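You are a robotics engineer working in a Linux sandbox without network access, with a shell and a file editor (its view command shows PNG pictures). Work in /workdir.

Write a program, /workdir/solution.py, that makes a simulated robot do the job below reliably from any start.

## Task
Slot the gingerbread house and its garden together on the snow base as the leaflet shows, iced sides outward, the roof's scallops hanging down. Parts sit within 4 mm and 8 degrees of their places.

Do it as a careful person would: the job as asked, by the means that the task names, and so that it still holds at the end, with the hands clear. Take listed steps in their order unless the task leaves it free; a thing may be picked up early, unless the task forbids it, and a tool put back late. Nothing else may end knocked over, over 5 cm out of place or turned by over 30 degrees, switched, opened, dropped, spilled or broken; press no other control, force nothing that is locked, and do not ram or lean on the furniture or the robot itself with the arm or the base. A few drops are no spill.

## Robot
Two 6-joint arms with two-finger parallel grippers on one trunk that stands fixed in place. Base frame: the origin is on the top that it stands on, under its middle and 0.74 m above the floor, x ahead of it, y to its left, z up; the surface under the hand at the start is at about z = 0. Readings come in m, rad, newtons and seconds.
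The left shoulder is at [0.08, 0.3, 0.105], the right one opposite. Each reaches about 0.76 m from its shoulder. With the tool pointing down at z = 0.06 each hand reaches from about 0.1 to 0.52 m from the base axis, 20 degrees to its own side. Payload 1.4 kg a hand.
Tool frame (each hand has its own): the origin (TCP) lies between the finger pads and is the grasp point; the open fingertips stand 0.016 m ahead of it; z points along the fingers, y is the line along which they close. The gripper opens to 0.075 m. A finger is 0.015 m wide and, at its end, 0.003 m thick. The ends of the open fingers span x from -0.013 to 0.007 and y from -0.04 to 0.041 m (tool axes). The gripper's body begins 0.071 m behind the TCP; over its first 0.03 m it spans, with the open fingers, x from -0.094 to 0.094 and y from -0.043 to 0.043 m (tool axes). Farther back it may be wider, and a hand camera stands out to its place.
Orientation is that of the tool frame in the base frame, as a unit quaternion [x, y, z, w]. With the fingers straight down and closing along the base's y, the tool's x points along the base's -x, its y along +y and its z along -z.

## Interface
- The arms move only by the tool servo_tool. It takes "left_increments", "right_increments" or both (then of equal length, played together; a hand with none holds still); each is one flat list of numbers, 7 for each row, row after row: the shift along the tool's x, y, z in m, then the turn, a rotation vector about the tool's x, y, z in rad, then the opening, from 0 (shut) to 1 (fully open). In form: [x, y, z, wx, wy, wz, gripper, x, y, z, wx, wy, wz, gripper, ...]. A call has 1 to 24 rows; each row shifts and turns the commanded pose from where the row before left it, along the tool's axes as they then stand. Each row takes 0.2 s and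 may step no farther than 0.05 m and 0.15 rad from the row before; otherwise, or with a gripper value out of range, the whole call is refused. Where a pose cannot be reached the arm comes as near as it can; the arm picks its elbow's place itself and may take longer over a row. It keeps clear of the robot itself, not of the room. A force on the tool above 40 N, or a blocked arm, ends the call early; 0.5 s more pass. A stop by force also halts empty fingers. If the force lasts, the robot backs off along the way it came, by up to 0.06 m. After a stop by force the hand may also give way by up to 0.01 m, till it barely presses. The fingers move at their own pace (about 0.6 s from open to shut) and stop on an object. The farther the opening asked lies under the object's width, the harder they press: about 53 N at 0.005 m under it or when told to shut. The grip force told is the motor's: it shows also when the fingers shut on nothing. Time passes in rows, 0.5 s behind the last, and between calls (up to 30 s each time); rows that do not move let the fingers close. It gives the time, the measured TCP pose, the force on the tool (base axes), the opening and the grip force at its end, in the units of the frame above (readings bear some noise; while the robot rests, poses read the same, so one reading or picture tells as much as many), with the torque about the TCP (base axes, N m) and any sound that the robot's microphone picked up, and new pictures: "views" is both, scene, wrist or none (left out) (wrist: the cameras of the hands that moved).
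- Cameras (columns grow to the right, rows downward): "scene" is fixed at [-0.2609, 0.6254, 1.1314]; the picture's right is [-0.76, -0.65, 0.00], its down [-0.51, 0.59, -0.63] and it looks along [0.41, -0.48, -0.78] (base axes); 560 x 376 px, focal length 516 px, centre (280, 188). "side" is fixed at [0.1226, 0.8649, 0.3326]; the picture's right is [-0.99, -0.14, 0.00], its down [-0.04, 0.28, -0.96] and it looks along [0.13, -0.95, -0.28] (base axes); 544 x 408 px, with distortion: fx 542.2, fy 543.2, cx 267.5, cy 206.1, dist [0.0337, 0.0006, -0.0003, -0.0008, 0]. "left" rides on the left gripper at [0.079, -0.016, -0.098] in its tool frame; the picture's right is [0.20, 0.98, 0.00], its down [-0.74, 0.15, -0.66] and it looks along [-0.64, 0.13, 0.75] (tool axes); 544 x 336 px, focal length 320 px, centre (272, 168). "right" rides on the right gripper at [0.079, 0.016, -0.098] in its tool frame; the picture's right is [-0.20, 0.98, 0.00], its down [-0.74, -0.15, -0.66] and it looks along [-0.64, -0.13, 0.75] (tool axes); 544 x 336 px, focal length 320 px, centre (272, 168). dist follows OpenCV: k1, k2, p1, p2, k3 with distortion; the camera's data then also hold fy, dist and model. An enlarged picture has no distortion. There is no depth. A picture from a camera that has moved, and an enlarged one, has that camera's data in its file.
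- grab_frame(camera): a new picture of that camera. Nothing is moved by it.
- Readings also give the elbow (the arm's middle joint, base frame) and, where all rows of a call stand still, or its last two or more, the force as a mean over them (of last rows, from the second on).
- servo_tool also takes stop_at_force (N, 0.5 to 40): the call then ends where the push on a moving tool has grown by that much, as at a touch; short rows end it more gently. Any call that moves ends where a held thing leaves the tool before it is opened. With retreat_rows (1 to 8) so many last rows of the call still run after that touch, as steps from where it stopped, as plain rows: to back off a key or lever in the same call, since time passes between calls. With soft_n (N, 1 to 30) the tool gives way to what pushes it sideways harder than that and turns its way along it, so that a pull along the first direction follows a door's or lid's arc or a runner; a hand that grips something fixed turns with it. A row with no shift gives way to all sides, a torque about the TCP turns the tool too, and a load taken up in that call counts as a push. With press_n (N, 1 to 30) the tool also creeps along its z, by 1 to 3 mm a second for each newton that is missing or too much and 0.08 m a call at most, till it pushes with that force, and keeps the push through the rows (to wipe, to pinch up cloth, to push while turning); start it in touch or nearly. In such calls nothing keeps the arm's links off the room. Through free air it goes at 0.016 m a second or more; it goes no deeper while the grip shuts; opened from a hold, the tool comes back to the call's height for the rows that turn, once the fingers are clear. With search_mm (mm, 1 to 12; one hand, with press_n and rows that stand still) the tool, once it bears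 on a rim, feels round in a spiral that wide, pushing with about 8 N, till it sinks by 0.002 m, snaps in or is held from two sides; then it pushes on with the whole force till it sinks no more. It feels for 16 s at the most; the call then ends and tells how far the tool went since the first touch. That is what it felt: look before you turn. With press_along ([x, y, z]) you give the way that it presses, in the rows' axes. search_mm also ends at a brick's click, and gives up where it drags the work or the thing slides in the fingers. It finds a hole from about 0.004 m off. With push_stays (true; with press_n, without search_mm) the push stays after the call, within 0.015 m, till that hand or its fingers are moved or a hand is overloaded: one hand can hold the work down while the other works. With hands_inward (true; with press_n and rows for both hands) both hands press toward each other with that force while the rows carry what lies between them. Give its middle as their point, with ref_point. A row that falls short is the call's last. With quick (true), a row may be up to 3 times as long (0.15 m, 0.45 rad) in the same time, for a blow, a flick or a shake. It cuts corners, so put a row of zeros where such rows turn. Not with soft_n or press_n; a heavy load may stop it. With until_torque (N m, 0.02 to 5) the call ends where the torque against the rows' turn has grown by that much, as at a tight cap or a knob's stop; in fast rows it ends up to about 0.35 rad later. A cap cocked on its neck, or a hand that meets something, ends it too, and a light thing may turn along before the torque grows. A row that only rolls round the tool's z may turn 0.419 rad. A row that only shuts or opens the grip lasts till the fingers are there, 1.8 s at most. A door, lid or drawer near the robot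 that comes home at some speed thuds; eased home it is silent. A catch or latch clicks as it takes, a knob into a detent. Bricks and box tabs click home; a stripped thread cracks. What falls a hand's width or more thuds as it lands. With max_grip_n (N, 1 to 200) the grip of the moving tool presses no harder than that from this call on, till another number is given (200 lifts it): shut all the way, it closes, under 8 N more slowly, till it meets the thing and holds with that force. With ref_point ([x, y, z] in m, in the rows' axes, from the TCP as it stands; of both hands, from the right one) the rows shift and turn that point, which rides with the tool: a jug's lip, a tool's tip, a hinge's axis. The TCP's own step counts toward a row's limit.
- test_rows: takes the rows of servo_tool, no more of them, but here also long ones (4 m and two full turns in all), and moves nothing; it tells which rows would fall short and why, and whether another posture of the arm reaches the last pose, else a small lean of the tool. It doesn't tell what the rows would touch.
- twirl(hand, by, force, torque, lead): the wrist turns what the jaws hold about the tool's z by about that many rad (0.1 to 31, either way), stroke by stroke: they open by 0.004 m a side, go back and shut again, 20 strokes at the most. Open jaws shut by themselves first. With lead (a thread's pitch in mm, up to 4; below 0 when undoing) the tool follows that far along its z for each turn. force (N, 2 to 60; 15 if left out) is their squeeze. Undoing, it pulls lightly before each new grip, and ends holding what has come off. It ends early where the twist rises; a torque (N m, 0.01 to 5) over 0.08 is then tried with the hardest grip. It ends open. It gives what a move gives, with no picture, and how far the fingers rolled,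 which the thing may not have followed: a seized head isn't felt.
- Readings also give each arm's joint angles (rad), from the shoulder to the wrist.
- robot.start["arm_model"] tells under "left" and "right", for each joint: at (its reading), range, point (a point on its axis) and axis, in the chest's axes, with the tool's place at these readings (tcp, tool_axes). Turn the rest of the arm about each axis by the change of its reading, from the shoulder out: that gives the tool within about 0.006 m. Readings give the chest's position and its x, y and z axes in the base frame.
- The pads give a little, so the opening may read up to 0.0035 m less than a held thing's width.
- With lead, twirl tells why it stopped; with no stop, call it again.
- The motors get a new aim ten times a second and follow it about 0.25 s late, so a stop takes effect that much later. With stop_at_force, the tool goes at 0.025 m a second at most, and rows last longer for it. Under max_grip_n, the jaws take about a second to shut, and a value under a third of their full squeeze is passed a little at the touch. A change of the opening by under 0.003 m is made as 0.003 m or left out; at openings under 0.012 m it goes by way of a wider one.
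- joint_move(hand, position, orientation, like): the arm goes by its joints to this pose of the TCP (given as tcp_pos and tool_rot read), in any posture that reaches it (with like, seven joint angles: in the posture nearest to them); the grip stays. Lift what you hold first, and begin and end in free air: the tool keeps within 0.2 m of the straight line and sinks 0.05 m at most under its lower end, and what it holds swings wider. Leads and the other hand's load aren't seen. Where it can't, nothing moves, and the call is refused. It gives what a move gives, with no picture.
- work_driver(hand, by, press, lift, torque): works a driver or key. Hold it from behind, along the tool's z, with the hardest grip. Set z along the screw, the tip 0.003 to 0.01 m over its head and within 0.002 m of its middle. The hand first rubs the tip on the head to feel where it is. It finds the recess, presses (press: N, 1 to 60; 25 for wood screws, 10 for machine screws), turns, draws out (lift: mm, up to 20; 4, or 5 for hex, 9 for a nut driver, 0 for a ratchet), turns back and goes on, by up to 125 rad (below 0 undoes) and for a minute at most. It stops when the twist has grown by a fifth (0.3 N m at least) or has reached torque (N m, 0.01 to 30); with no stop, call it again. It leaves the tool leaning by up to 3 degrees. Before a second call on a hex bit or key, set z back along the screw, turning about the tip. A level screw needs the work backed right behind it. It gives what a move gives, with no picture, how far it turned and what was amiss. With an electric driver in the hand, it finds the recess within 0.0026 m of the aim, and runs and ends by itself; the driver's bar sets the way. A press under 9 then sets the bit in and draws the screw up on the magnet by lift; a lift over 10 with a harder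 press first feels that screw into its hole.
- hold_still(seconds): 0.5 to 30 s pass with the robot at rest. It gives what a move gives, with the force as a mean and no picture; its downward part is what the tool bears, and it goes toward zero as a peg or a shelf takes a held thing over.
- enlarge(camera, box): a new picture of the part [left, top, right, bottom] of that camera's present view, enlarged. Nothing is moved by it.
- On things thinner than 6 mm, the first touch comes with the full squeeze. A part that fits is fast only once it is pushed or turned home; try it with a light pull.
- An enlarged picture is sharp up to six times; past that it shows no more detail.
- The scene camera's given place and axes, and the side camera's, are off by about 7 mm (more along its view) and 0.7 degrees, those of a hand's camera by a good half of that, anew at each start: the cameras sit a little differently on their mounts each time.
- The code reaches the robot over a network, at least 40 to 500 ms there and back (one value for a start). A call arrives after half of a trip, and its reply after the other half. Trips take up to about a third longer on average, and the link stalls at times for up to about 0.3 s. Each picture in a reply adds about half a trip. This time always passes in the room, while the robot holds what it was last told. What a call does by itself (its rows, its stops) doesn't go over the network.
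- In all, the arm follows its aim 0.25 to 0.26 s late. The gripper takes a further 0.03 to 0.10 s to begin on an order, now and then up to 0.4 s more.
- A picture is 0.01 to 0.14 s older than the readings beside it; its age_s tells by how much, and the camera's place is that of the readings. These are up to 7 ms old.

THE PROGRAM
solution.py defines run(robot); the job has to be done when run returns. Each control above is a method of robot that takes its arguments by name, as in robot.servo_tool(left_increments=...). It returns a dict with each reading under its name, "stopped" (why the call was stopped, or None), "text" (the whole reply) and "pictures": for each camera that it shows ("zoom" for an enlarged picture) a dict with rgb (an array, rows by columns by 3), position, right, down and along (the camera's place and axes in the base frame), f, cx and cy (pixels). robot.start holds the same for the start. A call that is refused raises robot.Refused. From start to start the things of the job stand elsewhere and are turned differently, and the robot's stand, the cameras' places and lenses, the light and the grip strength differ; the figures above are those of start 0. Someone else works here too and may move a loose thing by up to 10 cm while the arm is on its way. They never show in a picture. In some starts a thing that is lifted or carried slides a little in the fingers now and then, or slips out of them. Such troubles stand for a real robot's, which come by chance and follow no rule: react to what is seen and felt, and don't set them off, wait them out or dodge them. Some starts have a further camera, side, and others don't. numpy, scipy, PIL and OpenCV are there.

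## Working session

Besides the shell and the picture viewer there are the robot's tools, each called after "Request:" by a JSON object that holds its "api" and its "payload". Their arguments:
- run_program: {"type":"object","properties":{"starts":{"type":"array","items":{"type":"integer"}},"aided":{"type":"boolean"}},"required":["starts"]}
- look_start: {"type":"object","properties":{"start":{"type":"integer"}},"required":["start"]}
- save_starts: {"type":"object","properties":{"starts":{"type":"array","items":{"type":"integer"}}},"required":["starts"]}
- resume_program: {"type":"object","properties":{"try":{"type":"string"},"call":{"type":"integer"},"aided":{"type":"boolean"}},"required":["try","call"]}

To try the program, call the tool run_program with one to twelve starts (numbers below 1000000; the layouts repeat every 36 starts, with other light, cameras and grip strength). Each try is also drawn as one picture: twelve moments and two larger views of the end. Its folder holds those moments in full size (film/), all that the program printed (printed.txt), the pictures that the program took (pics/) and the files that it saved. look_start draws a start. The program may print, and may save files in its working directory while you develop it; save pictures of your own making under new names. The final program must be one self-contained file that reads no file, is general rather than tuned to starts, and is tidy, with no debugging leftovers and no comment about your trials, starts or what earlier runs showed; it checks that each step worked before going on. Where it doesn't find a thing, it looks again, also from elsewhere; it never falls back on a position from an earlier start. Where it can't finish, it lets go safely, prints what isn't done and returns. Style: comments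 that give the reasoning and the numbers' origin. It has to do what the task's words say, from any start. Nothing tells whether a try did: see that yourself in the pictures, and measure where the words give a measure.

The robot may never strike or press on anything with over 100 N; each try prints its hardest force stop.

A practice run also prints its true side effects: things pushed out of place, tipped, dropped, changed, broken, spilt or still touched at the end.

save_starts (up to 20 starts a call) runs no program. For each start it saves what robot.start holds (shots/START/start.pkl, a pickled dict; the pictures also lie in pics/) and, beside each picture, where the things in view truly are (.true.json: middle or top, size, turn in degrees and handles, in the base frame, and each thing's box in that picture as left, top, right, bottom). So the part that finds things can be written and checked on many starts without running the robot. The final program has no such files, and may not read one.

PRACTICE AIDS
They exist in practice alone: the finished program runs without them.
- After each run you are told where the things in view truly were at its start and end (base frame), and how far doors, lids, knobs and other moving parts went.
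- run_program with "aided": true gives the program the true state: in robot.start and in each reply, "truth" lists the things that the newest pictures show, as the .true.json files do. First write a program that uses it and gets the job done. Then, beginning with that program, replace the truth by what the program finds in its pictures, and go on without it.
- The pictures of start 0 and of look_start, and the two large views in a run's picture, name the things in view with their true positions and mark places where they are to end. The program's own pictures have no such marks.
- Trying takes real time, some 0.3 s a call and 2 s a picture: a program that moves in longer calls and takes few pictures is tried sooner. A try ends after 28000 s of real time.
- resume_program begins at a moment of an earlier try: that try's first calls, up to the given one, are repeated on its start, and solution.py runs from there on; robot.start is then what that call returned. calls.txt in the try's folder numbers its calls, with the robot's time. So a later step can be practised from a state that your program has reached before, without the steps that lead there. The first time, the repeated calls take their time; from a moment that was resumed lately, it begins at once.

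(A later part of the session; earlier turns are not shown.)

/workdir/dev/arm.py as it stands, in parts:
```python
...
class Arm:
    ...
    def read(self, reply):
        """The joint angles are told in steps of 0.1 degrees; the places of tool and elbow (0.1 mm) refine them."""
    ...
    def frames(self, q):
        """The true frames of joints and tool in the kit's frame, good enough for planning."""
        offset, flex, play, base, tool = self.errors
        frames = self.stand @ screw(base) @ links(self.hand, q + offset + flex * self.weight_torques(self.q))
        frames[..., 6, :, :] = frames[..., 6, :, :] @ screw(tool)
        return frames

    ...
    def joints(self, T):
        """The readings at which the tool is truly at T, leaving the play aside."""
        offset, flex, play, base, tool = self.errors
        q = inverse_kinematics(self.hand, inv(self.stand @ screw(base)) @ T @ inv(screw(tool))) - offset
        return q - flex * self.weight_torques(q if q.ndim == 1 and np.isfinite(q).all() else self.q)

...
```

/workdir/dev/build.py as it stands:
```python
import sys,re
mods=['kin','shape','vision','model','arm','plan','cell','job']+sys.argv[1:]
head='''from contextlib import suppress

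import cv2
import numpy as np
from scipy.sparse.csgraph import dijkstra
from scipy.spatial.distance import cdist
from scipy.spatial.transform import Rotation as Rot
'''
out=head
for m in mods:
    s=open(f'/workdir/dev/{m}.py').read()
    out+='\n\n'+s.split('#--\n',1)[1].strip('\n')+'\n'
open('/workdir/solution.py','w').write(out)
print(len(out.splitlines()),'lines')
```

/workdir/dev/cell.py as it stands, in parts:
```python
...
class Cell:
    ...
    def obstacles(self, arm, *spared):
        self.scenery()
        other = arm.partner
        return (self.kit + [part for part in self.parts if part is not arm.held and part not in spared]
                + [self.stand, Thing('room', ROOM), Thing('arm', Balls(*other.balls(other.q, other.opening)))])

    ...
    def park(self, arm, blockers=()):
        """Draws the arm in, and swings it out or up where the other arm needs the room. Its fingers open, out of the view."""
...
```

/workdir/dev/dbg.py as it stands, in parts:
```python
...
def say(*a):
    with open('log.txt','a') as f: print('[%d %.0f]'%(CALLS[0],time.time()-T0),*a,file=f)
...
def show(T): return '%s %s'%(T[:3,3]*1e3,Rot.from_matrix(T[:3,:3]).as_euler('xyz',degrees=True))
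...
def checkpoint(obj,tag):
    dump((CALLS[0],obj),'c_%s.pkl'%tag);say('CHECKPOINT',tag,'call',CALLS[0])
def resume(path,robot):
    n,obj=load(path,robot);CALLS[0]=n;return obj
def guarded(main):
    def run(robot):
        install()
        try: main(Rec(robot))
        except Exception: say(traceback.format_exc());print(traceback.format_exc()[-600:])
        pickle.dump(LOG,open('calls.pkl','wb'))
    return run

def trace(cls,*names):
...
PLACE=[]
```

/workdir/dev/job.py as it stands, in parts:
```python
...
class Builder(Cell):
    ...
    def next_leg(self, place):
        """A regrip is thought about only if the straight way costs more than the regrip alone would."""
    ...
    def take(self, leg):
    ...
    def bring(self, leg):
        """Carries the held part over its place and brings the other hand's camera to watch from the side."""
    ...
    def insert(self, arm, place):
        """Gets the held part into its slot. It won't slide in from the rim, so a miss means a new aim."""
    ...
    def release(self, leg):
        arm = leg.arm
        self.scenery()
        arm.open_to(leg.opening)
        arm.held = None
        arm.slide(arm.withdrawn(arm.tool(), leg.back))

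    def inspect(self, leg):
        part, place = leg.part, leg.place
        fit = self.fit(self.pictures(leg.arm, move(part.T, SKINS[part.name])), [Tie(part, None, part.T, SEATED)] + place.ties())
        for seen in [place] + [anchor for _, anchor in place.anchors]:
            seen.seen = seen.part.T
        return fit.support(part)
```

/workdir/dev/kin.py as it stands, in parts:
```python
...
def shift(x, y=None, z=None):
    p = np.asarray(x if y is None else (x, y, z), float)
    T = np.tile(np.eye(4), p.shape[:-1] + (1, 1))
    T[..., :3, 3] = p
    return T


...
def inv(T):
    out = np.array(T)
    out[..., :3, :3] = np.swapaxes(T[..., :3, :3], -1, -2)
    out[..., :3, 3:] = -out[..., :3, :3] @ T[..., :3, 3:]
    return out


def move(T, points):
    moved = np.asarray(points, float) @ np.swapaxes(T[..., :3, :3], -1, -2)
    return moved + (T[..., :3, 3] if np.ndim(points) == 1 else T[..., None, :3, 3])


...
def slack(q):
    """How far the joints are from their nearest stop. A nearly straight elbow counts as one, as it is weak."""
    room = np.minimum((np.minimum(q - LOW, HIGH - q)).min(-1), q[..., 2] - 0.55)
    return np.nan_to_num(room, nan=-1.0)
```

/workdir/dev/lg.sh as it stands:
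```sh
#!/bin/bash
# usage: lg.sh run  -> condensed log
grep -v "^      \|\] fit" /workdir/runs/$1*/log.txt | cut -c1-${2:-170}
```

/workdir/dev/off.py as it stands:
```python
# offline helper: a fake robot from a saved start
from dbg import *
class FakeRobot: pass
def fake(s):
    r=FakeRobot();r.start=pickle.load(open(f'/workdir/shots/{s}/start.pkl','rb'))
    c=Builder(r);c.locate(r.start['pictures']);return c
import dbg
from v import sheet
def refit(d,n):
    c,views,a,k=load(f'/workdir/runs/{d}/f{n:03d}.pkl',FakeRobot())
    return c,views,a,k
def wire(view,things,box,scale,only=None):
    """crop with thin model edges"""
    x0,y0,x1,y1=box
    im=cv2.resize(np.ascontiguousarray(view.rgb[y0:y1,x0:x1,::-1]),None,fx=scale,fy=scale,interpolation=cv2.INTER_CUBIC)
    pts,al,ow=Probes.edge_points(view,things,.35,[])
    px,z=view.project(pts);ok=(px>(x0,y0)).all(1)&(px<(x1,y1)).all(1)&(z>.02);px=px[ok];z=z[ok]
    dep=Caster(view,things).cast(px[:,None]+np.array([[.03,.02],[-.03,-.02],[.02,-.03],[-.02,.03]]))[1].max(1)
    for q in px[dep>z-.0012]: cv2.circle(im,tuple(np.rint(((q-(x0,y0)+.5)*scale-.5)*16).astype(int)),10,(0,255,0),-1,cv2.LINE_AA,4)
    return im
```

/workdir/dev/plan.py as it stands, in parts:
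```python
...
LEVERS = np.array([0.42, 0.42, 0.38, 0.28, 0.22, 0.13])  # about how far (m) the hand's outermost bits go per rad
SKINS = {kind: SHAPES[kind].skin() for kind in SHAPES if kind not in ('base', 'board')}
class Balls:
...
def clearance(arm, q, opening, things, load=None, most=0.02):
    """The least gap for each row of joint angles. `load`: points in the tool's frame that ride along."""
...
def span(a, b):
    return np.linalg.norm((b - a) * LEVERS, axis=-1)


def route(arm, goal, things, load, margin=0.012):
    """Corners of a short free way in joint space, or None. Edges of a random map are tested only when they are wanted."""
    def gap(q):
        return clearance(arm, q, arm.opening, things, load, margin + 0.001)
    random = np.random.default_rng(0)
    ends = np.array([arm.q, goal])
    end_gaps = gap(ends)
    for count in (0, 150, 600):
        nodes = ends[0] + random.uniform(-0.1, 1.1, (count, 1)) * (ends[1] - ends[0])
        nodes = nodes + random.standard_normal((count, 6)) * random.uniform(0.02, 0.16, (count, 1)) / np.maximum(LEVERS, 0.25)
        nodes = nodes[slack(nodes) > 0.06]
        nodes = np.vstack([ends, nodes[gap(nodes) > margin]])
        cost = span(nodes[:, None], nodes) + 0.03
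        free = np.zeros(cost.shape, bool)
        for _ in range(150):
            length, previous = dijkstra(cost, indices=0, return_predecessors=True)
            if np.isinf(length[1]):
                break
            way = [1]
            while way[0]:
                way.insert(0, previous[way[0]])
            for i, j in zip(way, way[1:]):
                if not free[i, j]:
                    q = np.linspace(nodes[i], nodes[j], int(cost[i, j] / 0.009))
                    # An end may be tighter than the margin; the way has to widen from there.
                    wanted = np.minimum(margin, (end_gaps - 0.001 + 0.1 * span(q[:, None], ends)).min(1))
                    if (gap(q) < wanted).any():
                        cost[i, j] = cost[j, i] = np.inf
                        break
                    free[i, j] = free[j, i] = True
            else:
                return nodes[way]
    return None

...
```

```bash
cd /workdir; cat dev/vision.py; cat dev/shape.py | head -200; ls runs/045_start4/*.pkl | tail -8
```

```text
from shape import *
#--
class Thing:
    """A shape at a pose in the kit's frame. A rough thing only hides others; its edges are not fitted."""

    def __init__(self, name, shape, T=None, rough=False):
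        self.name, self.shape, self.rough = name, shape, rough
        self.T = np.eye(4) if T is None else T


class View:
    """A picture. Its camera sits at `eye` on the thing `mount`."""

    def __init__(self, picture, mount, eye=np.eye(4)):
        self.mount, self.eye, self.rgb = mount, eye, picture['rgb']
        self.f, self.c = picture['f'], np.array([picture['cx'], picture['cy']]) - 0.5
        self.size = np.array(self.rgb.shape[1::-1])
        if picture.get('dist') is not None:
            lens = np.array([[self.f, 0, self.c[0]], [0, picture.get('fy', self.f), self.c[1]], [0, 0, 1]])
            self.rgb = cv2.undistort(self.rgb, lens, np.array(picture['dist']), None, lens * [[1] * 3, [1, self.f / lens[1, 1], 1], [1] * 3])
        self.log = np.log(self.rgb.astype(np.float32) + 12)

    @property
    def T(self):
        return self.mount.T @ self.eye

    def project(self, points):
        p = move(inv(self.T), points)
        return p[..., :2] / np.maximum(p[..., 2:], 1e-4) * self.f + self.c, p[..., 2]

    def rays(self, pixels):
        d = np.concatenate([(pixels - self.c) / self.f, np.ones_like(pixels[..., :1])], -1)
        return d @ self.T[:3, :3].T

    def sample(self, pixels, blur=0.0):
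        image = cv2.GaussianBlur(self.log, (0, 0), blur) if blur else self.log
        return cv2.remap(image, pixels.astype(np.float32), None, cv2.INTER_LINEAR, borderMode=cv2.BORDER_REPLICATE)


def camera_pose(picture):
    return pose(Rot.from_matrix(np.array([picture['right'], picture['down'], picture['along']]).T).as_matrix(),
                picture['position'])


class Caster:
    """Tells for any pixels of a view which thing is seen there, how far off and in about what colour."""

    def __init__(self, view, things):
        self.view = view
        eye = inv(view.T)
        quads, colours, owners, unknown = [], [], [], []
        for k, thing in enumerate(things):
            shape = thing.shape
            up = shape.normals @ thing.T[2, :3]
            quads.append(move(eye @ thing.T, shape.quads))
            # The light comes from above: upright faces get about 0.6 of the brightness of level ones.
            colours.append(LOG_COLOUR[shape.materials] + np.log(0.6 + 0.4 * np.sqrt(np.maximum(up, 0)) + 0.15 * np.minimum(up, 0))[:, None])
            owners.append(np.full(len(up), k))
            unknown.append(shape.materials == UNKNOWN)
        q = np.concatenate(quads)
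        normal = np.cross(q[:, 2] - q[:, 0], q[:, 3] - q[:, 1])
        offset = np.einsum('ij,ij->i', normal, q[:, 0])
        ahead = q[..., 2] > 1e-3
        px = q[..., :2] / np.maximum(q[..., 2:], 1e-3) * view.f + view.c
        low = np.where(ahead.all(1)[:, None], px.min(1), -1e9)
        high = np.where(ahead.all(1)[:, None], px.max(1), 1e9)
        keep = (offset < -1e-14) & ahead.any(1) & (high > -20).all(1) & (low < view.size + 20).all(1)
        q, self.low, self.high = q[keep], low[keep], high[keep]
        self.planes = np.concatenate([np.cross(np.roll(q, -1, 1), q), (normal[keep] / offset[keep, None])[:, None]], 1)
        self.colours = np.vstack([np.concatenate(colours)[keep], LOG_COLOUR[MATERIALS.index('table')]])
        self.owners = np.append(np.concatenate(owners)[keep], -1)
        self.unknown = np.append(np.concatenate(unknown)[keep], False)

    def cast(self, pixels):
        """Face (-1 for none) and depth for each pixel. Pixels are taken tile by tile, with the faces near the tile."""
        flat = pixels.reshape(-1, 2)
        rays = np.c_[(flat - self.view.c) / self.view.f, np.ones(len(flat))]
        face, depth = np.full(len(flat), -1), np.full(len(flat), 9.0)
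        tile = (np.floor(flat / 40) @ (1, 1000)).astype(int)
        order = np.argsort(tile, kind='stable')
        for group in np.split(order, np.nonzero(np.diff(tile[order]))[0] + 1) if len(flat) else []:
            near = np.nonzero((self.high >= flat[group].min(0)).all(1) & (self.low <= flat[group].max(0)).all(1))[0]
            if len(near):
                d = (self.planes[near].reshape(-1, 3) @ rays[group].T).reshape(len(near), 5, -1)
                nearness = np.where(d[:, :4].min(1) >= -1e-13, d[:, 4], 0)
                best, value = nearness.argmax(0), nearness.max(0)
                face[group] = np.where(value > 0, near[best], -1)
                depth[group] = 1 / np.maximum(value, 1 / 9)
        return face.reshape(pixels.shape[:-1]), depth.reshape(pixels.shape[:-1])

    def render(self, step=1):
        grid = np.stack(np.meshgrid(*(np.arange(n // step) * step + (step - 1) / 2 for n in self.view.size)), -1)
        return self.cast(grid)[0]


class Probes:
    """Points on the visible edges. Across each, the colours that the model predicts are slid along the picture's;
    `score` holds how well they agree at each offset. Comparing logarithms less their mean drops light and colour cast."""
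    STEP, HALF = 0.5, 7

    def __init__(self, view, things, reach, scale=1.0, dense=(), most=500):
        self.view, self.scale = view, scale
        caster = Caster(view, things)
        points, along, owner = self.edge_points(view, things, scale, dense)
        px, z = view.project(points)
        keep = (z > 0.02) & (px > 4 * scale).all(1) & (px < view.size - 1 - 4 * scale).all(1)
        points, along, owner, px, z = points[keep], along[keep], owner[keep], px[keep], z[keep]
        tangent = view.project(points + 1e-4 * along)[0] - px
        normal = tangent[:, ::-1] * (1, -1) / np.maximum(np.linalg.norm(tangent, axis=1), 1e-12)[:, None]
        depth = caster.cast(px[:, None] + normal[:, None] * np.array([-0.02, 0.02])[:, None])[1]
        seen = np.nonzero(depth.min(1) > z - 0.0012)[0]
        special = np.isin(owner[seen], [k for k, thing in enumerate(things) if thing in dense])
        seen = np.concatenate([part[np.linspace(0, len(part) - 1, min(most, len(part))).astype(int)]
                               for part in (seen[special], seen[~special])])
        points, owner, px, normal = points[seen], owner[seen], px[seen], normal[seen]

        fine = (np.arange(-2 * self.HALF - 5, 2 * self.HALF + 5) + 0.5) * self.STEP * scale / 2
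        faces = caster.cast(px[:, None] + normal[:, None] * fine[:, None])[0]
        blur = np.exp(-0.5 * ((fine - np.arange(-self.HALF, self.HALF + 1)[:, None] * self.STEP * scale) / (0.75 * scale)) ** 2)
        # Light is blurred before the camera's gamma of 2.2, so the brighter side of an edge spreads.
        template = np.log((blur / blur.sum(1)[:, None]) @ np.exp(2.2 * caster.colours[faces])) / 2.2
        template = self.emphasise(template - template.mean(1, keepdims=True))
        strength = np.sqrt((template ** 2).sum(2).mean(1))
        keep = (strength > 0.03) & ~caster.unknown[faces].any(1)
        self.owner, self.px, self.normal = owner[keep], px[keep], normal[keep]
        template, strength = template[keep], strength[keep]
        self.things = things
        self.local = points[keep]
        for k in np.unique(self.owner):
            self.local[self.owner == k] = move(inv(things[k].T), self.local[self.owner == k])

        self.count = int(np.ceil(reach / (self.STEP * scale)))
        self.offsets = np.arange(-self.count, self.count + 1) * self.STEP * scale
        self.score = np.zeros((len(self.px), len(self.offsets)))
        if len(self.px):
            s = np.arange(-self.count - self.HALF, self.count + self.HALF + 1) * self.STEP * scale
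            line = self.px[:, None] + self.normal[:, None] * s[:, None]
            aside = self.normal[:, None, ::-1] * (1, -1) * scale
            seen = sum(view.sample(line + k * aside, 0.5 * scale if scale > 1 else 0) for k in (-1, 0, 1)) / 3
            window = np.lib.stride_tricks.sliding_window_view(self.emphasise(seen), 2 * self.HALF + 1, axis=1)
            window = window - window.mean(3, keepdims=True)
            norms = [np.sqrt((part ** 2).sum(2).mean(1))[:, None] + 1e-9 for part in (template[..., :1], template[..., 1:])]
            products = np.einsum('ndcw,nwc->ndc', window, template) / window.shape[3]
            bright, hue = products[..., 0] / norms[0], products[..., 1:].sum(2) / norms[1]
            # A shadow may turn the step in brightness round. That is forgiven where the hue tells the sides apart, but
            # then the hue's step has to be there. An edge far fainter than the model's, or than the grain, counts little.
            hued = np.minimum(norms[1] / 0.15, 1)
            energy = (window ** 2).sum(2).mean(2) - hued * np.minimum(bright, 0) ** 2 + (0.02 + 0.2 * strength[:, None]) ** 2
            self.score = np.hypot(np.maximum(bright, 0), np.maximum(hue, 0)) / np.sqrt(energy)
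            self.score *= 1 - 0.6 * hued * np.clip(1 - 2 * hue / norms[1], 0, 1)

    @staticmethod
    def emphasise(log_rgb):
        """Brightness and two axes of hue. Shade changes brightness more than hue, so brightness gets half the weight."""
        return log_rgb @ np.array([[0.29, 0.71, 0.41], [0.29, 0, -0.82], [0.29, -0.71, 0.41]])

    @staticmethod
    def edge_points(view, things, scale, dense):
        points, along, owner = [np.zeros((0, 3))], [np.zeros((0, 3))], [np.zeros(0, int)]
        for k, thing in enumerate(things):
            shape = thing.shape
            if thing.rough or not len(shape.edges):
                continue
            sight = move(inv(thing.T), view.T[:3, 3]) - shape.edges.mean(1)
            distance = np.linalg.norm(sight, axis=1)
            facing = np.einsum('esk,ek->es', shape.sides, sight) / distance[:, None]
            flat = np.einsum('ek,ek->e', shape.sides[:, 0], shape.sides[:, 1]) > 0.999
            shown = np.choose(shape.kinds, [facing.max(1) > np.where(flat, 0.25, 0.01), facing.prod(1) < 0, facing.min(1) > 0.2])
            a, d = shape.edges[shown, 0], np.diff(shape.edges[shown], axis=1)[:, 0]
            length = np.linalg.norm(np.cross(d, sight[shown]), axis=1) / distance[shown] ** 2 * view.f
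            n = np.where(length > 2 * scale, np.ceil(length / ((3 if thing in dense else 6) * scale)), 0).astype(int)
            edge = np.repeat(np.arange(len(n)), n)
            share = (np.arange(n.sum()) - np.repeat(np.cumsum(n) - n, n) + 0.5) / n[edge]
            points.append(move(thing.T, a[edge] + share[:, None] * d[edge]))
            along.append(d[edge] / np.linalg.norm(d[edge], axis=1)[:, None] @ thing.T[:3, :3].T)
            owner.append(np.full(len(edge), k))
        return np.concatenate(points), np.concatenate(along), np.concatenate(owner)

    def linearise(self, free):
        """Where the points now lie along their lines, and how that changes with a small move of each free thing."""
        world = np.empty_like(self.local)
        for k in np.unique(self.owner):
            world[self.owner == k] = move(self.things[k].T, self.local[self.owner == k])
        view = self.view
        px, z = view.project(world)
        gradient = np.c_[self.normal * view.f, -np.einsum('ij,ij->i', self.normal, px - view.c)] / z[:, None]
        gradient = gradient @ view.T[:3, :3].T
        J = np.zeros((len(px), 6 * len(free)))
        for k, thing in enumerate(free):
            rows = np.ones(len(px), bool) if thing is view.mount else \
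                self.owner == (self.things.index(thing) if thing in self.things else -1)
            g = gradient[rows] @ thing.T[:3, :3] * (-1 if thing is view.mount else 1)
            J[rows, 6 * k:6 * k + 6] = np.c_[g, np.cross(move(inv(thing.T), world[rows]), g)]
        return np.einsum('ij,ij->i', self.normal, px - self.px), J

    def peaks(self, at, spread):
        """For each point the best match near `at`: its offset and its score."""
        s = self.score
        is_peak = np.zeros(s.shape, bool)
        is_peak[:, 1:-1] = (s[:, 1:-1] >= s[:, :-2]) & (s[:, 1:-1] > s[:, 2:])
        merit = is_peak * s ** 4 / (1 + ((self.offsets - at[:, None]) / spread) ** 2)
        best = np.clip(merit.argmax(1), 1, s.shape[1] - 2)
        rows = np.arange(len(s))
        a, b, c = s[rows, best - 1], s[rows, best], s[rows, best + 1]
        shift = np.clip(0.5 * (a - c) / np.minimum(a - 2 * b + c, -1e-9), -0.5, 0.5)
        return self.offsets[best] + shift * self.STEP * self.scale, b * is_peak[rows, best]


class Tie:
    """What is known beforehand: `thing` lies at T in the frame of `base` (None: the kit's), give or take
    `spread` (m and rad, along and about the axes of the frame `about`, given in the thing's own)."""

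    def __init__(self, thing, base, T, spread, about=np.eye(4)):
        self.thing, self.base, self.T, self.about = thing, base, T, about
        self.weight = np.diag(1 / np.array(spread)) if np.ndim(spread) == 1 else np.linalg.inv(np.linalg.cholesky(spread))

    def linearise(self, free):
        expected = (self.T if self.base is None else self.base.T @ self.T) @ self.about
        frame = self.thing.T @ self.about
        J = np.zeros((6, 6 * len(free)))
        for k, thing in enumerate(free):
            if thing is self.thing or thing is self.base:
                J[:, 6 * k:6 * k + 6] = adjoint(inv(frame) @ thing.T) * (1 if thing is self.thing else -1)
        return self.weight @ twist(inv(expected) @ frame), self.weight @ J


class Fit:
    """Moves the free things and cameras till the model's edges lie on the pictures' edges.
    `scenes` pairs each view with the things that it may show."""

    def __init__(self, scenes, free, ties):
        self.scenes, self.free, self.ties = scenes, free, ties
        self.random = np.random.default_rng(0)
        self.probes, self.covariance = [], None

    def prior(self):
        terms = [tie.linearise(self.free) for tie in self.ties]
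        return np.concatenate([t[0] for t in terms]), np.vstack([t[1] for t in terms])

    def step(self, change):
        for k, thing in enumerate(self.free):
            thing.T = thing.T @ screw(change[6 * k:6 * k + 6])

    def probe(self, reaches):
        self.probes = [Probes(view, things, max(reach, 5), max(1.0, reach / 12), self.free)
                       for (view, things), reach in zip(self.scenes, reaches)]

    def search(self, rounds=5, tries=600):
        """Draws poses from the prior and narrows in on those whose edges score best, to get past false minima."""
        r, P = self.prior()
        covariance = np.linalg.inv(P.T @ P)
        lines = [(p, *p.linearise(self.free)) for p in self.probes if len(p.px)]
        mean = np.zeros(len(covariance))
        best = mean
        for k in range(rounds):
            draws = mean + self.random.standard_normal((tries, len(mean))) @ np.linalg.cholesky(covariance).T
            draws[0] = best
            total = -1.5 * ((r + draws @ P.T) ** 2).sum(1)
            for p, at, J in lines:
                width = max(1, 2 * (rounds - k) - 1)
                table = cv2.blur(cv2.dilate(p.score ** 4, np.ones((1, width))), (width, 1))
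                index = np.clip(np.rint((at + draws @ J.T) / (p.STEP * p.scale)).astype(int) + p.count, 0, 2 * p.count)
                total += table[np.arange(len(at)), index].sum(1)
            elite = draws[np.argsort(-total)[:tries // 15]]
            best, mean = elite[0], elite.mean(0)
            covariance = 0.15 * covariance + np.cov(elite.T)
        self.step(best)

    def descend(self, spreads):
        for spread in spreads:
            r, P = self.prior()
            H, g = P.T @ P, P.T @ r
            for p in self.probes:
                if len(p.px):
                    at, J = p.linearise(self.free)
                    found, score = p.peaks(at, spread * p.scale)
                    # Neighbouring points share their errors, so each counts as good to a whole pixel only.
                    w = score ** 4 / (1 + ((found - at) / (spread * p.scale)) ** 2) ** 2 / p.scale ** 2
                    H += J.T @ (J * w[:, None])
                    g += J.T @ (w * (at - found))
            self.covariance = np.linalg.inv(H)
            self.step(-self.covariance @ g)

    def run(self):
        """Goes from coarse to fine, beginning with as many pixels as the ties leave the edges free to be off."""
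        self.probe(np.zeros(len(self.scenes)))
        P = self.prior()[1]
        covariance = np.linalg.inv(P.T @ P)
        slopes = [p.linearise(self.free)[1] for p in self.probes]
        reaches = np.array([np.percentile(np.sqrt(np.sum(J @ covariance * J, 1)), 90) if len(J) else 0 for J in slopes])
        reaches = np.minimum(2.5 * reaches, 60)
        while reaches.max() > 6:
            self.probe(reaches)
            self.search()
            self.descend((2.5, 2, 1.5, 1.2))
            reaches /= 2.5
            if reaches.max() <= 6:
                self.probe(reaches)
        self.descend((2, 1.5, 1, 0.8, 0.7, 0.7))
        return self

    def support(self, thing=None, view=None):
        """How many points on the thing (None: on all that is not free) are in sight, and what share lies on an edge."""
        good = []
        for p in self.probes:
            if len(p.px) and view in (None, p.view):
                at = p.linearise([])[0]
                found, score = p.peaks(at, 1.0)
                mine = np.array([t is thing if thing else t not in self.free for t in p.things])[p.owner]
                good.append(((score > 0.65) & (np.abs(found - at) < 1.2))[mine])
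        good = np.concatenate(good) if good else np.zeros(0)
        return len(good), float(good.mean()) if len(good) else 0.0

    def spread(self, thing, base=None):
        """The covariance of a thing's pose, or of its pose as seen from `base`."""
        J = Tie(thing, base, np.eye(4), np.ones(6)).linearise(self.free)[1]
        return J @ self.covariance @ J.T
from kin import *
#--
# Colours (sRGB, as seen in good light) by which the two sides of an edge are told apart.
COLOURS = dict(ginger=(165, 88, 45), icing=(240, 228, 215), snow=(245, 232, 220), rim=(165, 185, 200), dot=(135, 85, 75),
               wood=(215, 165, 105), mat=(130, 150, 175), table=(180, 160, 145), red=(185, 30, 35), cocoa=(85, 40, 28),
               green=(85, 140, 45), hollow=(90, 82, 74), finger=(62, 54, 52), paper=(225, 200, 185), unknown=(0, 0, 0))
MATERIALS = list(COLOURS)
LOG_COLOUR = np.log(np.array([COLOURS[m] for m in MATERIALS]) + 12.0)
UNKNOWN = MATERIALS.index('unknown')
SHARP, OUTLINE, INNER = range(3)  # an edge shows while either of its two faces is in sight, just one, or both


def rect(x0, x1, y0, y1):
    return np.array([(x0, y0), (x1, y0), (x1, y1), (x0, y1)], float)


def circle(x, y, r, n=12, a0=0.0, a1=None):
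    a = a0 + np.arange(n) * 2 * np.pi / n if a1 is None else np.linspace(a0, a1, n)
    return np.c_[x + r * np.cos(a), y + r * np.sin(a)]


def mirrored(half):
    """An outline from its right half, which runs from the foot to the top."""
    half = np.array(half, float)
    return np.vstack([half, [(-x, y) for x, y in half[::-1] if x > 0]])


def area(loop):
    return 0.5 * np.sum(loop[:, 0] * np.roll(loop[:, 1], -1) - loop[:, 1] * np.roll(loop[:, 0], -1))


def normals(loop):
    side = np.roll(loop, -1, 0) - loop
    return side[:, ::-1] * (1, -1) / np.linalg.norm(side, axis=1)[:, None]


def inset(loop, distance):
    after = normals(loop)
    before = np.roll(after, 1, 0)
    return loop - distance * (before + after) / (1 + (before * after).sum(1))[:, None]


def outside(loop, points):
    """The distance of points from an outline; below zero inside it."""
    side = np.roll(loop, -1, 0) - loop
    x, y = points[:, :1] - loop[:, 0], points[:, 1:] - loop[:, 1]
    share = np.clip((x * side[:, 0] + y * side[:, 1]) / (side ** 2).sum(1), 0, 1)
    crossings = ((y < 0) != (y < side[:, 1])) & ((x * side[:, 1] < y * side[:, 0]) == (side[:, 1] > 0))
    return np.hypot(x - share * side[:, 0], y - share * side[:, 1]).min(1) * (1 - 2 * (crossings.sum(1) % 2))


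def trapezoids(loops):
    """Cuts an outline with holes into convex four-sided pieces, counter-clockwise."""
    a = np.vstack(loops)
    b = np.vstack([np.roll(loop, -1, 0) for loop in loops])
    levels = np.unique(np.round(a[:, 1], 6))
    spans = {}
    for y0, y1 in zip(levels, levels[1:]):
        mid = (y0 + y1) / 2
        cut = np.nonzero((a[:, 1] < mid) != (b[:, 1] < mid))[0]
        cut = cut[np.argsort(a[cut, 0] + (mid - a[cut, 1]) / (b[cut, 1] - a[cut, 1]) * (b[cut, 0] - a[cut, 0]))]
        for pair in zip(cut[::2], cut[1::2]):
            runs = spans.setdefault(pair, [])
            if runs and runs[-1][1] == y0:
                runs[-1][1] = y1
            else:
                runs.append([y0, y1])

    def at(k, y):
        return a[k, 0] + (y - a[k, 1]) / (b[k, 1] - a[k, 1]) * (b[k, 0] - a[k, 0]), y
    return [np.array([at(i, y0), at(j, y0), at(j, y1), at(i, y1)]) for (i, j), runs in spans.items() for y0, y1 in runs]


class Shape:
    """Convex faces (for rays), edges (for fitting) and solids (for distances). Built in mm, kept in m."""

    def __init__(self):
        self.quads, self.materials, self.edges, self.sides, self.kinds, self.solids = [], [], [], [], [], []

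    def face(self, corners, material):
        self.quads.append(np.array(corners, float) / 1000)
        self.materials.append(MATERIALS.index(material))

    def edge(self, a, b, n1, n2, kind=SHARP):
        """An edge between faces with the normals n1 and n2."""
        self.edges.append(np.array([a, b], float) / 1000)
        self.sides.append([n1, n2])
        self.kinds.append(kind)

    def prism(self, loops, z0, z1, material, frame=np.eye(3), inside=None, edges=True, bevel=0.0):
        """The outline loops[0] less the holes loops[1:], from z0 to z1 along the frame's third axis."""
        loops = [np.array(loop, float) for loop in loops]
        loops = [loop if (area(loop) > 0) == (k == 0) else loop[::-1] for k, loop in enumerate(loops)]
        self.solids.append((loops[0] / 1000, z0 / 1000, z1 / 1000, frame))

        def lift(points, z):
            return np.c_[points, np.full(len(points), z)] @ frame.T
        for piece in trapezoids([inset(loop, bevel) for loop in loops]):
            self.face(lift(piece, z1), material)
            self.face(lift(piece[::-1], z0), material)
        for k, loop in enumerate(loops):
            out, up = lift(normals(loop), 0), frame[:, 2]
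            low, high = lift(loop, z0 + bevel), lift(loop, z1 - bevel)
            bottom, top = lift(inset(loop, bevel), z0), lift(inset(loop, bevel), z1)
            for i in range(len(loop)):
                j = (i + 1) % len(loop)
                for a, b in ((bottom, low), (low, high), (high, top)) if bevel else ((low, high),):
                    self.face([a[i], a[j], b[j], b[i]], inside if k and inside else material)
                if not edges:
                    continue
                self.edge(low[j], high[j], out[i], out[j], OUTLINE if out[i] @ out[j] > 0.8 else SHARP)
                for rim, cap, normal in ((low, bottom, -up), (high, top, up)):
                    self.edge((rim[i] + cap[i]) / 2, (rim[j] + cap[j]) / 2, normal, out[i], INNER if bevel else SHARP)
                    if bevel:
                        self.edge(rim[i], rim[j], out[i], (normal + out[i]) / 2 ** 0.5, OUTLINE)
                        self.edge(cap[i], cap[j], normal, (normal + out[i]) / 2 ** 0.5, OUTLINE)
        return self

    def box(self, x0, x1, y0, y1, z0, z1, material, edges=True):
        return self.prism([rect(x0, x1, y0, y1)], z0, z1, material, edges=edges)

    def loft(self, rings, material, crease=0.6):
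        """A body through counter-clockwise rings that go up along z. Faces whose normals' product is over `crease` blend."""
        n = len(rings[0])
        outs = [np.tile((0.0, 0.0, -1.0), (n, 1))]
        for low, high in zip(rings, rings[1:]):
            out = np.cross(np.roll(low + high, -1, 0) - low - high, high - low)
            outs.append(out / np.linalg.norm(out, axis=1)[:, None])
        outs.append(-outs[0])
        for k, ring in enumerate(rings):
            for i in range(n):
                j = (i + 1) % n
                if k or crease > -1:
                    self.edge(ring[i], ring[j], outs[k][i], outs[k + 1][i],
                              OUTLINE if outs[k][i] @ outs[k + 1][i] > crease else SHARP)
                if k:
                    self.face([rings[k - 1][i], rings[k - 1][j], ring[j], ring[i]], material)
                    self.edge(rings[k - 1][j], ring[j], outs[k][i], outs[k][j], OUTLINE)
        for ring in (rings[0][::-1], rings[-1]):
            for i in range(0, n, 2):
                self.face([ring.mean(0), ring[i], ring[i + 1], ring[(i + 2) % n]], material)
        return self

    def lathe(self, profile, material, n=16):
        """A round body about z from (radius, z) pairs that go upward."""
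        self.solids.append((circle(0, 0, max(r for r, z in profile) / 1000, 12), 0, profile[-1][1] / 1000, np.eye(3)))
        return self.loft([np.c_[circle(0, 0, r, n), np.full(n, z)] for r, z in profile], material)

    def patch(self, loop, z, material, frame=np.eye(3)):
        """A flat mark on a face."""
        corners = np.c_[loop, np.full(len(loop), z)] @ frame.T
        for piece in trapezoids([loop]):
            self.face(np.c_[piece, np.full(4, z)] @ frame.T, material)
        for a, b in zip(corners, np.roll(corners, -1, 0)):
            self.edge(a, b, frame[:, 2], frame[:, 2])
        return self

    def line(self, points, z, width, material, frame=np.eye(3), edges=True):
        """A piped or printed line on a face; it is fitted along its middle."""
        points = np.c_[points, np.full(len(points), z)] @ frame.T
            side = np.cross(frame[:, 2], b - a)
            side *= width / 2 / np.linalg.norm(side)
            self.face([a - side, b - side, b + side, a + side], material)
            if edges:
                self.edge(a, b, frame[:, 2], frame[:, 2])
        return self

    def done(self):
        self.quads, self.materials = np.array(self.quads), np.array(self.materials)
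        self.edges, self.sides = np.reshape(self.edges, (-1, 2, 3)), np.reshape(self.sides, (-1, 2, 3))
        self.kinds = np.array(self.kinds, int)
        out = np.cross(self.quads[:, 2] - self.quads[:, 0], self.quads[:, 3] - self.quads[:, 1])
        self.normals = out / np.maximum(np.linalg.norm(out, axis=1), 1e-15)[:, None]
        self.corners = np.unique(self.quads.reshape(-1, 3).round(5), axis=0)
        self.low, self.high = self.corners.min(0), self.corners.max(0)
        self.middle = (self.low + self.high) / 2
        return self

    def skin(self, spacing=0.007):
        """Points all over the surface, the corners among them."""
        grid = np.stack(np.meshgrid(*(np.linspace(a, b, int((b - a) / spacing) + 2) for a, b in zip(self.low, self.high))), -1)
        grid = grid.reshape(-1, 3)
        points = np.vstack([self.edges[:, 0], self.edges.mean(1), grid[self.distance(grid, 0.001) < 1e-5]])
        return points[np.unique(np.floor(points / spacing + 0.5), axis=0, return_index=True)[1]]

    def distance(self, points, within):
        """How far the points lie outside the solids; exact up to `within`, which may differ from point to point."""
        result = np.full(len(points), np.inf)
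        for loop, z0, z1, frame in self.solids:
            p = points @ frame
            near = (np.maximum(np.r_[loop.min(0), z0] - p, p - np.r_[loop.max(0), z1]).max(1) < within).nonzero()[0]
            flat = np.maximum(outside(loop, p[near, :2]), 0)
            result[near] = np.minimum(result[near], np.hypot(flat, np.maximum(np.maximum(z0 - p[near, 2], p[near, 2] - z1), 0)))
        return result
runs/045_start4/f017.pkl
runs/045_start4/f018.pkl
runs/045_start4/f019.pkl
runs/045_start4/f020.pkl
runs/045_start4/f021.pkl
runs/045_start4/f022.pkl
runs/045_start4/f023.pkl
runs/045_start4/f024.pkl
```

```bash
cd /workdir/dev; cat > /tmp/t1.py <<'EOF'
import sys; sys.path.insert(0,'/workdir/dev')
from off import *
c,views,a,k=refit('045_start4',24)
arm=c.arms['right']
pl=[p for p in c.places if p.name=='left stick'][0]
load=move(arm.seat,SKINS['stick'])
things=c.obstacles(arm)
goal=arm.joints(shift(0,0,pl.rise)@pl.goal()@inv(arm.seat))
print('slack',slack(goal),goal, arm.q)
for t in things:
    g=clearance(arm,np.array([arm.q,goal]),arm.opening,[t],load,0.03)*1e3
    if g.min()<25: print(t.name,g)
for qq in np.linspace(arm.q,goal,20):
    print(clearance(arm,qq[None],arm.opening,things,load,0.03)*1e3, show(arm.frames(qq)[6]))
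EOF
python3 /tmp/t1.py
```

```text
slack 0.2420623481878943 [ 1.1  0.5  1.3  1.3  1.8 -1.8] [-0.4  0.2  1.8  1.1  1.3  1.7]
base [30.  15.8]
board [ 7.5 30. ]
wall [30.  15.7]
roof [30.  11.5]
ridge [30.  23.2]
[7.5] [ 381.9 -346.3   90.1] [179.9 -15.1  59.6]
[9.5] [ 381.1 -321.8   89.1] [177.1 -13.3  74.9]
[16.9] [ 378.2 -299.2   87.8] [175.  -11.1  90.1]
[11.1] [ 374.  -278.7   86.3] [173.7  -8.6 105.1]
[11.6] [ 369.1 -260.3   84.7] [173.1  -6.  120.1]
[13.5] [ 364.2 -243.7   83.2] [173.2  -3.5 134.9]
[15.8] [ 359.7 -228.6   81.9] [174.   -1.3 149.8]
[16.6] [ 356.1 -214.5   81. ] [175.3   0.4 164.8]
[16.1] [ 353.7 -200.8   80.5] [177.    1.7 179.7]
[16.1] [ 352.4 -186.8   80.4] [ 178.9    2.4 -165.2]
[16.6] [ 352.  -171.8   80.8] [-179.     2.4 -150.2]
[16.1] [ 352.4 -155.3   81.8] [-177.1    1.7 -135.1]
[18.9] [ 352.8 -136.8   83.2] [-175.4    0.5 -120.1]
[17.3] [ 352.7 -116.    85. ] [-174.1   -1.3 -105.2]
[-0.3] [351.3 -92.6  87.2] [-173.4   -3.5  -90.3]
[-8.4] [347.8 -66.8  89.5] [-173.2   -6.   -75.5]
[0.] [341.5 -39.   92. ] [-173.8   -8.6  -60.6]
[0.] [331.7  -9.5  94.3] [-175.1  -11.1  -45.5]
[0.] [317.7  21.   96.5] [-177.1  -13.3  -30.4]
[11.5] [299.3  51.6  98.4] [-179.8  -15.1  -15.1]
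```

```bash
cd /workdir/dev; python3 - <<'EOF'
s=open('plan.py').read()
old=s[s.index("    for count in (0, 150, 600):"):s.index("        nodes = nodes[slack(nodes) > 0.06]")]
new='''    # Most ways go up, across and down, so the map begins with the ends raised by the shoulder.
    raised = (ends[:, None] - np.outer((0.07, 0.15, 0.25, 0.4), (0, 1, 0, 0, 0, 0))).reshape(-1, 6)
    for count in (0, 100, 600):
        nodes = ends[0] + random.uniform(-0.1, 1.1, (count, 1)) * (ends[1] - ends[0])
        nodes += random.standard_normal((count, 6)) * random.uniform(0.02, 0.16, (count, 1)) / np.maximum(LEVERS, 0.25)
        nodes[:, 1] -= random.uniform(0, 0.3, count)
        nodes = np.vstack([raised, nodes])
'''
s=s.replace(old,new)
s=s.replace("        for _ in range(150):\n            length","        for _ in range(80 + count // 2):\n            length")
open('plan.py','w').write(s)
EOF
cat >> /tmp/t1.py <<'EOF'
import time;t=time.time();w=route(arm,goal,things,load);print(w,time.time()-t)
EOF
python3 /tmp/t1.py | tail -6; ls -d ../runs/* | awk -F_ '{print $1}' | uniq -c | sort -rn | head -3; for d in ../runs/008_*; do stat -c '%y %n' $d/*.txt $d/log.pkl; done
```

```text
[0.] [317.7  21.   96.5] [-177.1  -13.3  -30.4]
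[11.5] [299.3  51.6  98.4] [-179.8  -15.1  -15.1]
[[-0.4  0.2  1.8  1.1  1.3  1.7]
 [ 0.3  0.2  1.6  1.2  1.4  0.1]
 [ 1.1  0.3  1.5  1.4  1.7 -1.5]
 [ 1.1  0.5  1.3  1.3  1.8 -1.8]] 5.143499374389648
      2 ../runs/030
      2 ../runs/024
      2 ../runs/023
1970-01-01 00:00:00.000000000 +0000 ../runs/008_start11/calls.txt
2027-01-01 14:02:10.880542051 +0000 ../runs/008_start11/printed.txt
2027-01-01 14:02:15.704861058 +0000 ../runs/008_start11/log.pkl
1970-01-01 00:00:00.000000000 +0000 ../runs/008_start18/calls.txt
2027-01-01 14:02:10.848860880 +0000 ../runs/008_start18/printed.txt
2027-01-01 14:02:16.016861069 +0000 ../runs/008_start18/log.pkl
```

```bash
cd /workdir/dev; python3 - <<'EOF'
s=open('plan.py').read()
s=s.replace("    end_gaps = gap(ends)\n","    end_gaps = gap(ends)\n    end_gaps -= 0.001 + 0.25 * np.abs(end_gaps)\n")
s=s.replace("(end_gaps - 0.001 + 0.1 * span(q[:, None], ends))","(end_gaps + 0.06 * span(q[:, None], ends))")
open('plan.py','w').write(s)
EOF
python3 /tmp/t1.py | tail -5
cat > x.py <<'EOF'
from dbg import *
#--
def main(robot):
    trace(Builder,'take','bring','hover','aim','look','release','inspect','lower');trace(Arm,'dip','pinch')
    b,=resume('/workdir/runs/045_start4/c_12_done.pkl',robot)
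    n=12
    for goal in b.places:
      while goal.part is None:
        leg=b.next_leg(goal);pl,arm,part=leg.place,leg.arm,leg.part;PLACE[:]=[pl];n+=1
        say('LEG',n,goal.name,'->',pl.name,show(pl.T),arm.hand,leg.c,show(leg.grasp))
        b.take(leg);b.bring(leg);pl.part=part
        checkpoint((b,leg),'%d_over'%n)
        b.insert(arm,pl)
        b.release(leg);b.inspect(leg);say('RESULT',pl.name,show(inv(pl.T)@part.T))
        checkpoint((b,),'%d_done'%n)
    for a in b.arms.values(): b.park(a)
run=guarded(main)
EOF
python3 build.py dbg x
```

```text
[11.5] [299.3  51.6  98.4] [-179.8  -15.1  -15.1]
[[-0.4  0.2  1.8  1.1  1.3  1.7]
 [ 0.3  0.2  1.6  1.2  1.4  0.1]
 [ 1.1  0.3  1.5  1.4  1.7 -1.5]
 [ 1.1  0.5  1.3  1.3  1.8 -1.8]] 5.758936882019043
1682 lines
```

Request:
{"api": "resume_program", "payload": {"try": "045_start4", "call": 589}}

```text
start 4: the program ran to its end; ended at 1445 s after 289 calls; force stops 0; side effects: gb tree broken; picture: runs/046_start4/film.png
truly, at the start (base frame, m): gingerbread side wall middle [0.24, 0.25, 0.047], turned -90.0 degrees; gingerbread side wall middle [0.31, 0.25, 0.047], turned -90.0 degrees; gingerbread door gable middle [0.4, -0.2, 0.071], turned -90.0 degrees; gingerbread window gable middle [0.475, -0.2, 0.071], turned -90.0 degrees; gingerbread roof panel middle [0.39, 0.25, 0.045], turned -90.0 degrees; gingerbread roof panel middle [0.465, 0.25, 0.045], turned -90.0 degrees; gingerbread ridge strip middle [0.3, 0.392, 0.026], turned -90.0 degrees; gingerbread chimney middle [0.276, -0.197, 0.027], turned 73.0 degrees; gumdrop middle [0.372, -0.219, 0.02], turned -154.0 degrees; peppermint stick middle [0.385, -0.345, 0.042], turned -90.0 degrees; gingerbread fence middle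 [0.24, -0.155, 0.03], turned -90.0 degrees; gumdrop middle [0.291, -0.29, 0.02], turned -116.0 degrees; peppermint stick middle [0.455, -0.345, 0.042], turned -90.0 degrees; gingerbread fence middle [0.24, -0.245, 0.03], turned -90.0 degrees; gingerbread fir tree middle [0.32, -0.155, 0.05], turned -90.0 degrees; gingerbread man middle [0.32, -0.24, 0.047], turned -90.0 degrees
truly, at the end (base frame, m): gingerbread side wall middle [0.395, -0.02, 0.052], turned 0.0 degrees; gingerbread side wall middle [0.394, 0.07, 0.052], turned -180.0 degrees; gingerbread door gable middle [0.343, 0.024, 0.086], turned -89.0 degrees; gingerbread window gable middle [0.447, 0.025, 0.086], turned 91.0 degrees; gingerbread roof panel middle [0.394, 0.065, 0.106], turned -179.0 degrees; gingerbread roof panel middle [0.395, -0.016, 0.106], turned 1.0 degrees; gingerbread ridge strip middle [0.394, 0.025, 0.14], turned -89.0 degrees; gingerbread chimney middle [0.394, 0.025, 0.159], turned 91.0 degrees; peppermint stick middle [0.301, 0.051, 0.047], turned -165.0 degrees; gingerbread fence middle [0.238, -0.035, 0.035], turned -90.0 degrees; peppermint stick middle [0.301, -0.002, 0.047], turned -165.0 degrees; gingerbread fence middle [0.238, 0.084, 0.035], turned -90.0 degrees; gingerbread fir tree middle [7.45, -3.749, -60.702], turned -90.0 degrees; gingerbread man middle [0.288, -0.048, 0.052], turned -90.0 degrees; snow base middle [0.35, 0.025, 0.018], turned -90.0 degrees; blue pastry board middle [0.355, 0.025, 0.014], turned -90.0 degrees
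```

```bash
cd /workdir; dev/lg.sh 046 150 | grep -v "> look\|> hover\|> aim" 
```

```text
[589 204] LEG 13 left stick -> left stick [302.  51.  17.] [0. 0. 0.] right 263 [-3.   0.8 53.6] [180. -15. -15.]
[598 223]   > pinch (1) right tcp [ 384.5 -347.8   64.8] [179.9 -14.8  59.8] open 9.9 F1.2 1.2
[600 227]   > pinch (1) right tcp [ 384.2 -347.7   64.5] [179.9 -14.8  59.7] open 9.2 F9.1 9.1
[602 230]   > take (13) right tips [  82.1 -395.3   16.2   82.1 -395.3   16.2] rot [ 0.4  0.  74.4] F8.6 f[-1.1  0.4 -1.9] 
[608 266]   > bring (6) right tips [-1.1 -0.  21.6 -1.1 -0.  21.6] rot [-0.2  0.5 -0.3] F8.4 f[-1.4 -4.4 -0.9] 
[608 266] CHECKPOINT 13_over call 608
[619 278]   > dip (1) right tips [ 0.2 -0.8  5.1  0.2 -0.8  5.1] rot [-1.6  0.4 -0.1] F8.2 f[-1.1 -1.9 -0.1] 
[626 287]   > lower (4) right tips [ 0.1 -0.5  0.4  0.1 -0.5  0.4] rot [-0.4 -0.   0.1] F8.6 f[-0.4  5.3  1.6] True
[628 293]   > release (2) right tcp [291.7  54.2  95.8] [179.3 -14.5 -14.7] open 24.2 F0.0 
[631 295]   > inspect (3) right tcp [291.7  54.2  95.6] [179.3 -14.5 -14.7] open 24.2 F0.0 (59, 0.288135593220339)
[631 295] RESULT left stick [ 0.  -0.5  0.1] [-0.3  1.1  0.1]
[631 295] CHECKPOINT 13_done call 631
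[631 296] LEG 14 right stick -> right stick [302.  -1.  17.] [0. 0. 0.] right 263 [-3.   0.8 53.6] [180. -15. -15.]
[644 322]   > pinch (1) right tcp [ 453.1 -347.7   64.8] [-179.8  -14.8   59.9] open 9.5 F5.0 5.0
[646 326]   > take (15) right tips [ 151.2 -343.1   15.8  151.2 -343.1   15.8] rot [ 0.4  0.1 74.7] F5.3 f[-1.4 -0.7 -2.6] 
[652 353]   > bring (6) right tips [-0.9  0.7 21.3 -0.9  0.7 21.3] rot [-0.1  0.4  0.1] F4.9 f[ 0.7 -0.8  1.2] 
[652 353] CHECKPOINT 14_over call 652
[662 366]   > dip (1) right tips [-0.2 -0.9  5.4 -0.2 -0.9  5.4] rot [-1.6  1.2 -0.1] F5.2 f[-0.2 -1.3  1. ] 
[669 377]   > lower (4) right tips [-0.3 -0.7  0.1 -0.3 -0.7  0.1] rot [-0.3  0.3 -0.2] F4.9 f[1.3 2.7 2. ] True
[671 383]   > release (2) right tcp [289.7   1.6  96.7] [179.3 -14.9 -15.2] open 23.5 F0.0 
[674 385]   > inspect (3) right tcp [289.7   1.5  96.6] [179.3 -14.9 -15.3] open 23.5 F0.0 (155, 0.7419354838709677)
[674 385] RESULT right stick [-0.8 -0.3  0.1] [-0.5 -0.1 -0.2]
[674 385] CHECKPOINT 14_done call 674
[674 386] LEG 15 tree -> tree [288.  97.  17.] [0. 0. 0.] right 872 [-0.  -1.8 54.8] [-180.   15.  -90.]
[685 406]   > pinch (1) right tcp [ 320.3 -156.5   67.3] [-179.7   15.2  -89.8] open 6.8 F9.2 9.2
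[687 410]   > take (13) right tips [  29.7 -253.7   16.3   29.8 -253.7   16.2] rot [-0.2  0.  -0.1] F10.1 f[ 0.3 -1.2 -3.1] 
[692 438]   > bring (5) right tips [-0.1  0.4 24.6 -0.1  0.4 24.1] rot [-0.9 -0.6 -0. ] F9.9 f[-0.8 -1.   0.4] 
[692 438] CHECKPOINT 15_over call 692
[722 493]   > dip (1) right tips [-0.2 -0.7  3.4 -0.2 -0.8  2.9] rot [-1.  1. -0.] F9.7 f[-0.9 -2.4  0.4] 
[726 500] REPLY None ['heard: crash']
[729 504]   > lower (4) right tips [ 0.6 -1.7 -2.5  0.8 -1.7 -2.8] rot [-0.5  0.1 -0.3] F8.6 f[3.  4.1 1.4] True
[731 509]   > release (2) right tcp [288.7  83.7 107. ] [-179.2   15.1  -90.2] open 20.7 F0.1 
[734 511]   > inspect (3) right tcp [288.7  83.7 107. ] [-179.3   15.1  -90.2] open 20.7 F0.1 (622, 0.09163987138263666)
[734 511] RESULT tree [-0.7 -2.  -5.2] [ 0.9  4.2 -0.9]
[734 511] CHECKPOINT 15_done call 734
[734 511] LEG 16 man -> man [288. -47.  17.] [0. 0. 0.] right 1114 [-0.  -1.8 66.8] [-180.   15.  -90.]
[744 526]   > pinch (1) right tcp [ 319.2 -242.7   79.2] [-179.6   14.9  -90.6] open 6.8 F7.4 7.4
[746 529]   > take (12) right tips [  30.2 -193.7   18.4   30.5 -193.7   17.9] rot [-1.  -0.2 -0.8] F7.3 f[-0.1 -1.5 -2.6] 
[751 547]   > bring (5) right tips [ 0.3 -0.5 22.6  0.4 -0.5 22.3] rot [-0.7  0.1 -0.3] F7.7 f[-2.8 -2.1 -2. ] 
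[751 547] CHECKPOINT 16_over call 751
[767 566]   > dip (1) right tips [-0.4 -0.9  3.3 -0.2 -0.9  2.8] rot [-1.1  1.7 -0.3] F7.1 f[-1.1 -1.3 -0.8] 
[774 576]   > lower (4) right tips [ 0.  -0.6  0.3  0.  -0.6  0.1] rot [-0.4  0.3  0. ] F7.3 f[4.2 3.1 2. ] True
[776 579]   > release (2) right tcp [289.  -57.7 110. ] [179.5  13.8 -90.4] open 20.9 F0.1 
[779 581]   > inspect (3) right tcp [289.  -57.7 109.9] [179.5  13.7 -90.4] open 20.9 F0.1 (465, 0.4021505376344086)
[779 581] RESULT man [-0.4 -0.5  0. ] [0.1 0.3 0.7]
[779 581] CHECKPOINT 16_done call 779
[779 582] LEG 17 left fence -> left fence [238.  85.  17.] [0. 0. 0.] right 1498 [-0.  -1.8 30.8] [-180.   15.  -90.]
[791 600]   > pinch (1) right tcp [ 239.5 -246.7   41.7] [-180.    14.8  -90.1] open 6.8 F6.6 6.6
[793 603]   > take (14) right tips [   1.1 -330.4   19.7    1.6 -330.4   19.5] rot [-0.2 -0.1 -0.5] F6.3 f[ 0.3 -0.9 -2.6] 
[798 621]   > bring (5) right tips [ 1.6  2.4 24.6  1.7  2.4 24.4] rot [-0.2 -0.9 -0.1] F6.3 f[-1.5 -3.7  0.4] 
[798 621] CHECKPOINT 17_over call 798
[812 635]   > dip (1) right tips [-0.5 -1.1  5.1 -0.5 -1.1  3.3] rot [-1.8  0.9 -0. ] F6.6 f[-0.5 -1.3  1.5] 
[819 644]   > lower (4) right tips [-0.1 -1.3  1.  -0.  -1.3  1.1] rot [ 0.1  0.2 -0.1] F6.4 f[1.7 5.8 3. ] True
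[821 647]   > release (2) right tcp [239.4  74.2  72.7] [180.   14.  -90.1] open 20.9 F0.0 
[824 649]   > inspect (3) right tcp [239.3  74.2  72.7] [179.9  14.  -90.1] open 20.9 F0.0 (441, 0.49206349206349204)
[824 649] RESULT left fence [-0.1 -0.9  0.7] [ 0.  -0.2 -0.5]
[824 649] CHECKPOINT 17_done call 824
[824 649] LEG 18 right fence -> right fence [238. -35.  17.] [0. 0. 0.] right 1500 [-0. -0. 31.] [-180.    0.  -90.]
[836 665]   > pinch (1) right tcp [ 240.6 -154.8   43. ] [178.7  -0.3 -90.2] open 6.8 F6.4 6.4
[838 667]   > take (14) right tips [   0.9 -121.5   17.9    1.  -121.5   17.2] rot [-0.6  1.5 -0.1] F6.5 f[-0.4  0.  -3.8] 
[843 682]   > bring (5) right tips [-0.5 -0.6 21.8 -0.3 -0.6 21.2] rot [-0.6  0.4 -0.2] F6.3 f[-2.9 -3.7 -0.8] 
[843 682] CHECKPOINT 18_over call 843
[860 700]   > dip (1) right tips [-0.6 -1.3  4.7 -0.4 -1.3  2.8] rot [-1.8  1.2 -0.2] F6.3 f[-1.5 -0.9 -0.6] 
[867 711]   > lower (4) right tips [ 0.1 -0.4  0.6  0.4 -0.4  0.8] rot [ 0.2  0.2 -0.3] F6.5 f[1.7 3.1 1.7] True
[869 714]   > release (2) right tcp [238.3 -34.7  76.3] [179.7  -1.1 -89.9] open 20.9 F0.1 
[872 716]   > inspect (3) right tcp [238.3 -34.7  76.3] [179.7  -1.1 -89.9] open 20.9 F0.1 (495, 0.5797979797979798)
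[872 716] RESULT right fence [ 0.4 -0.8  0.5] [-0.1 -0.7 -0.5]
[872 716] CHECKPOINT 18_done call 872
```

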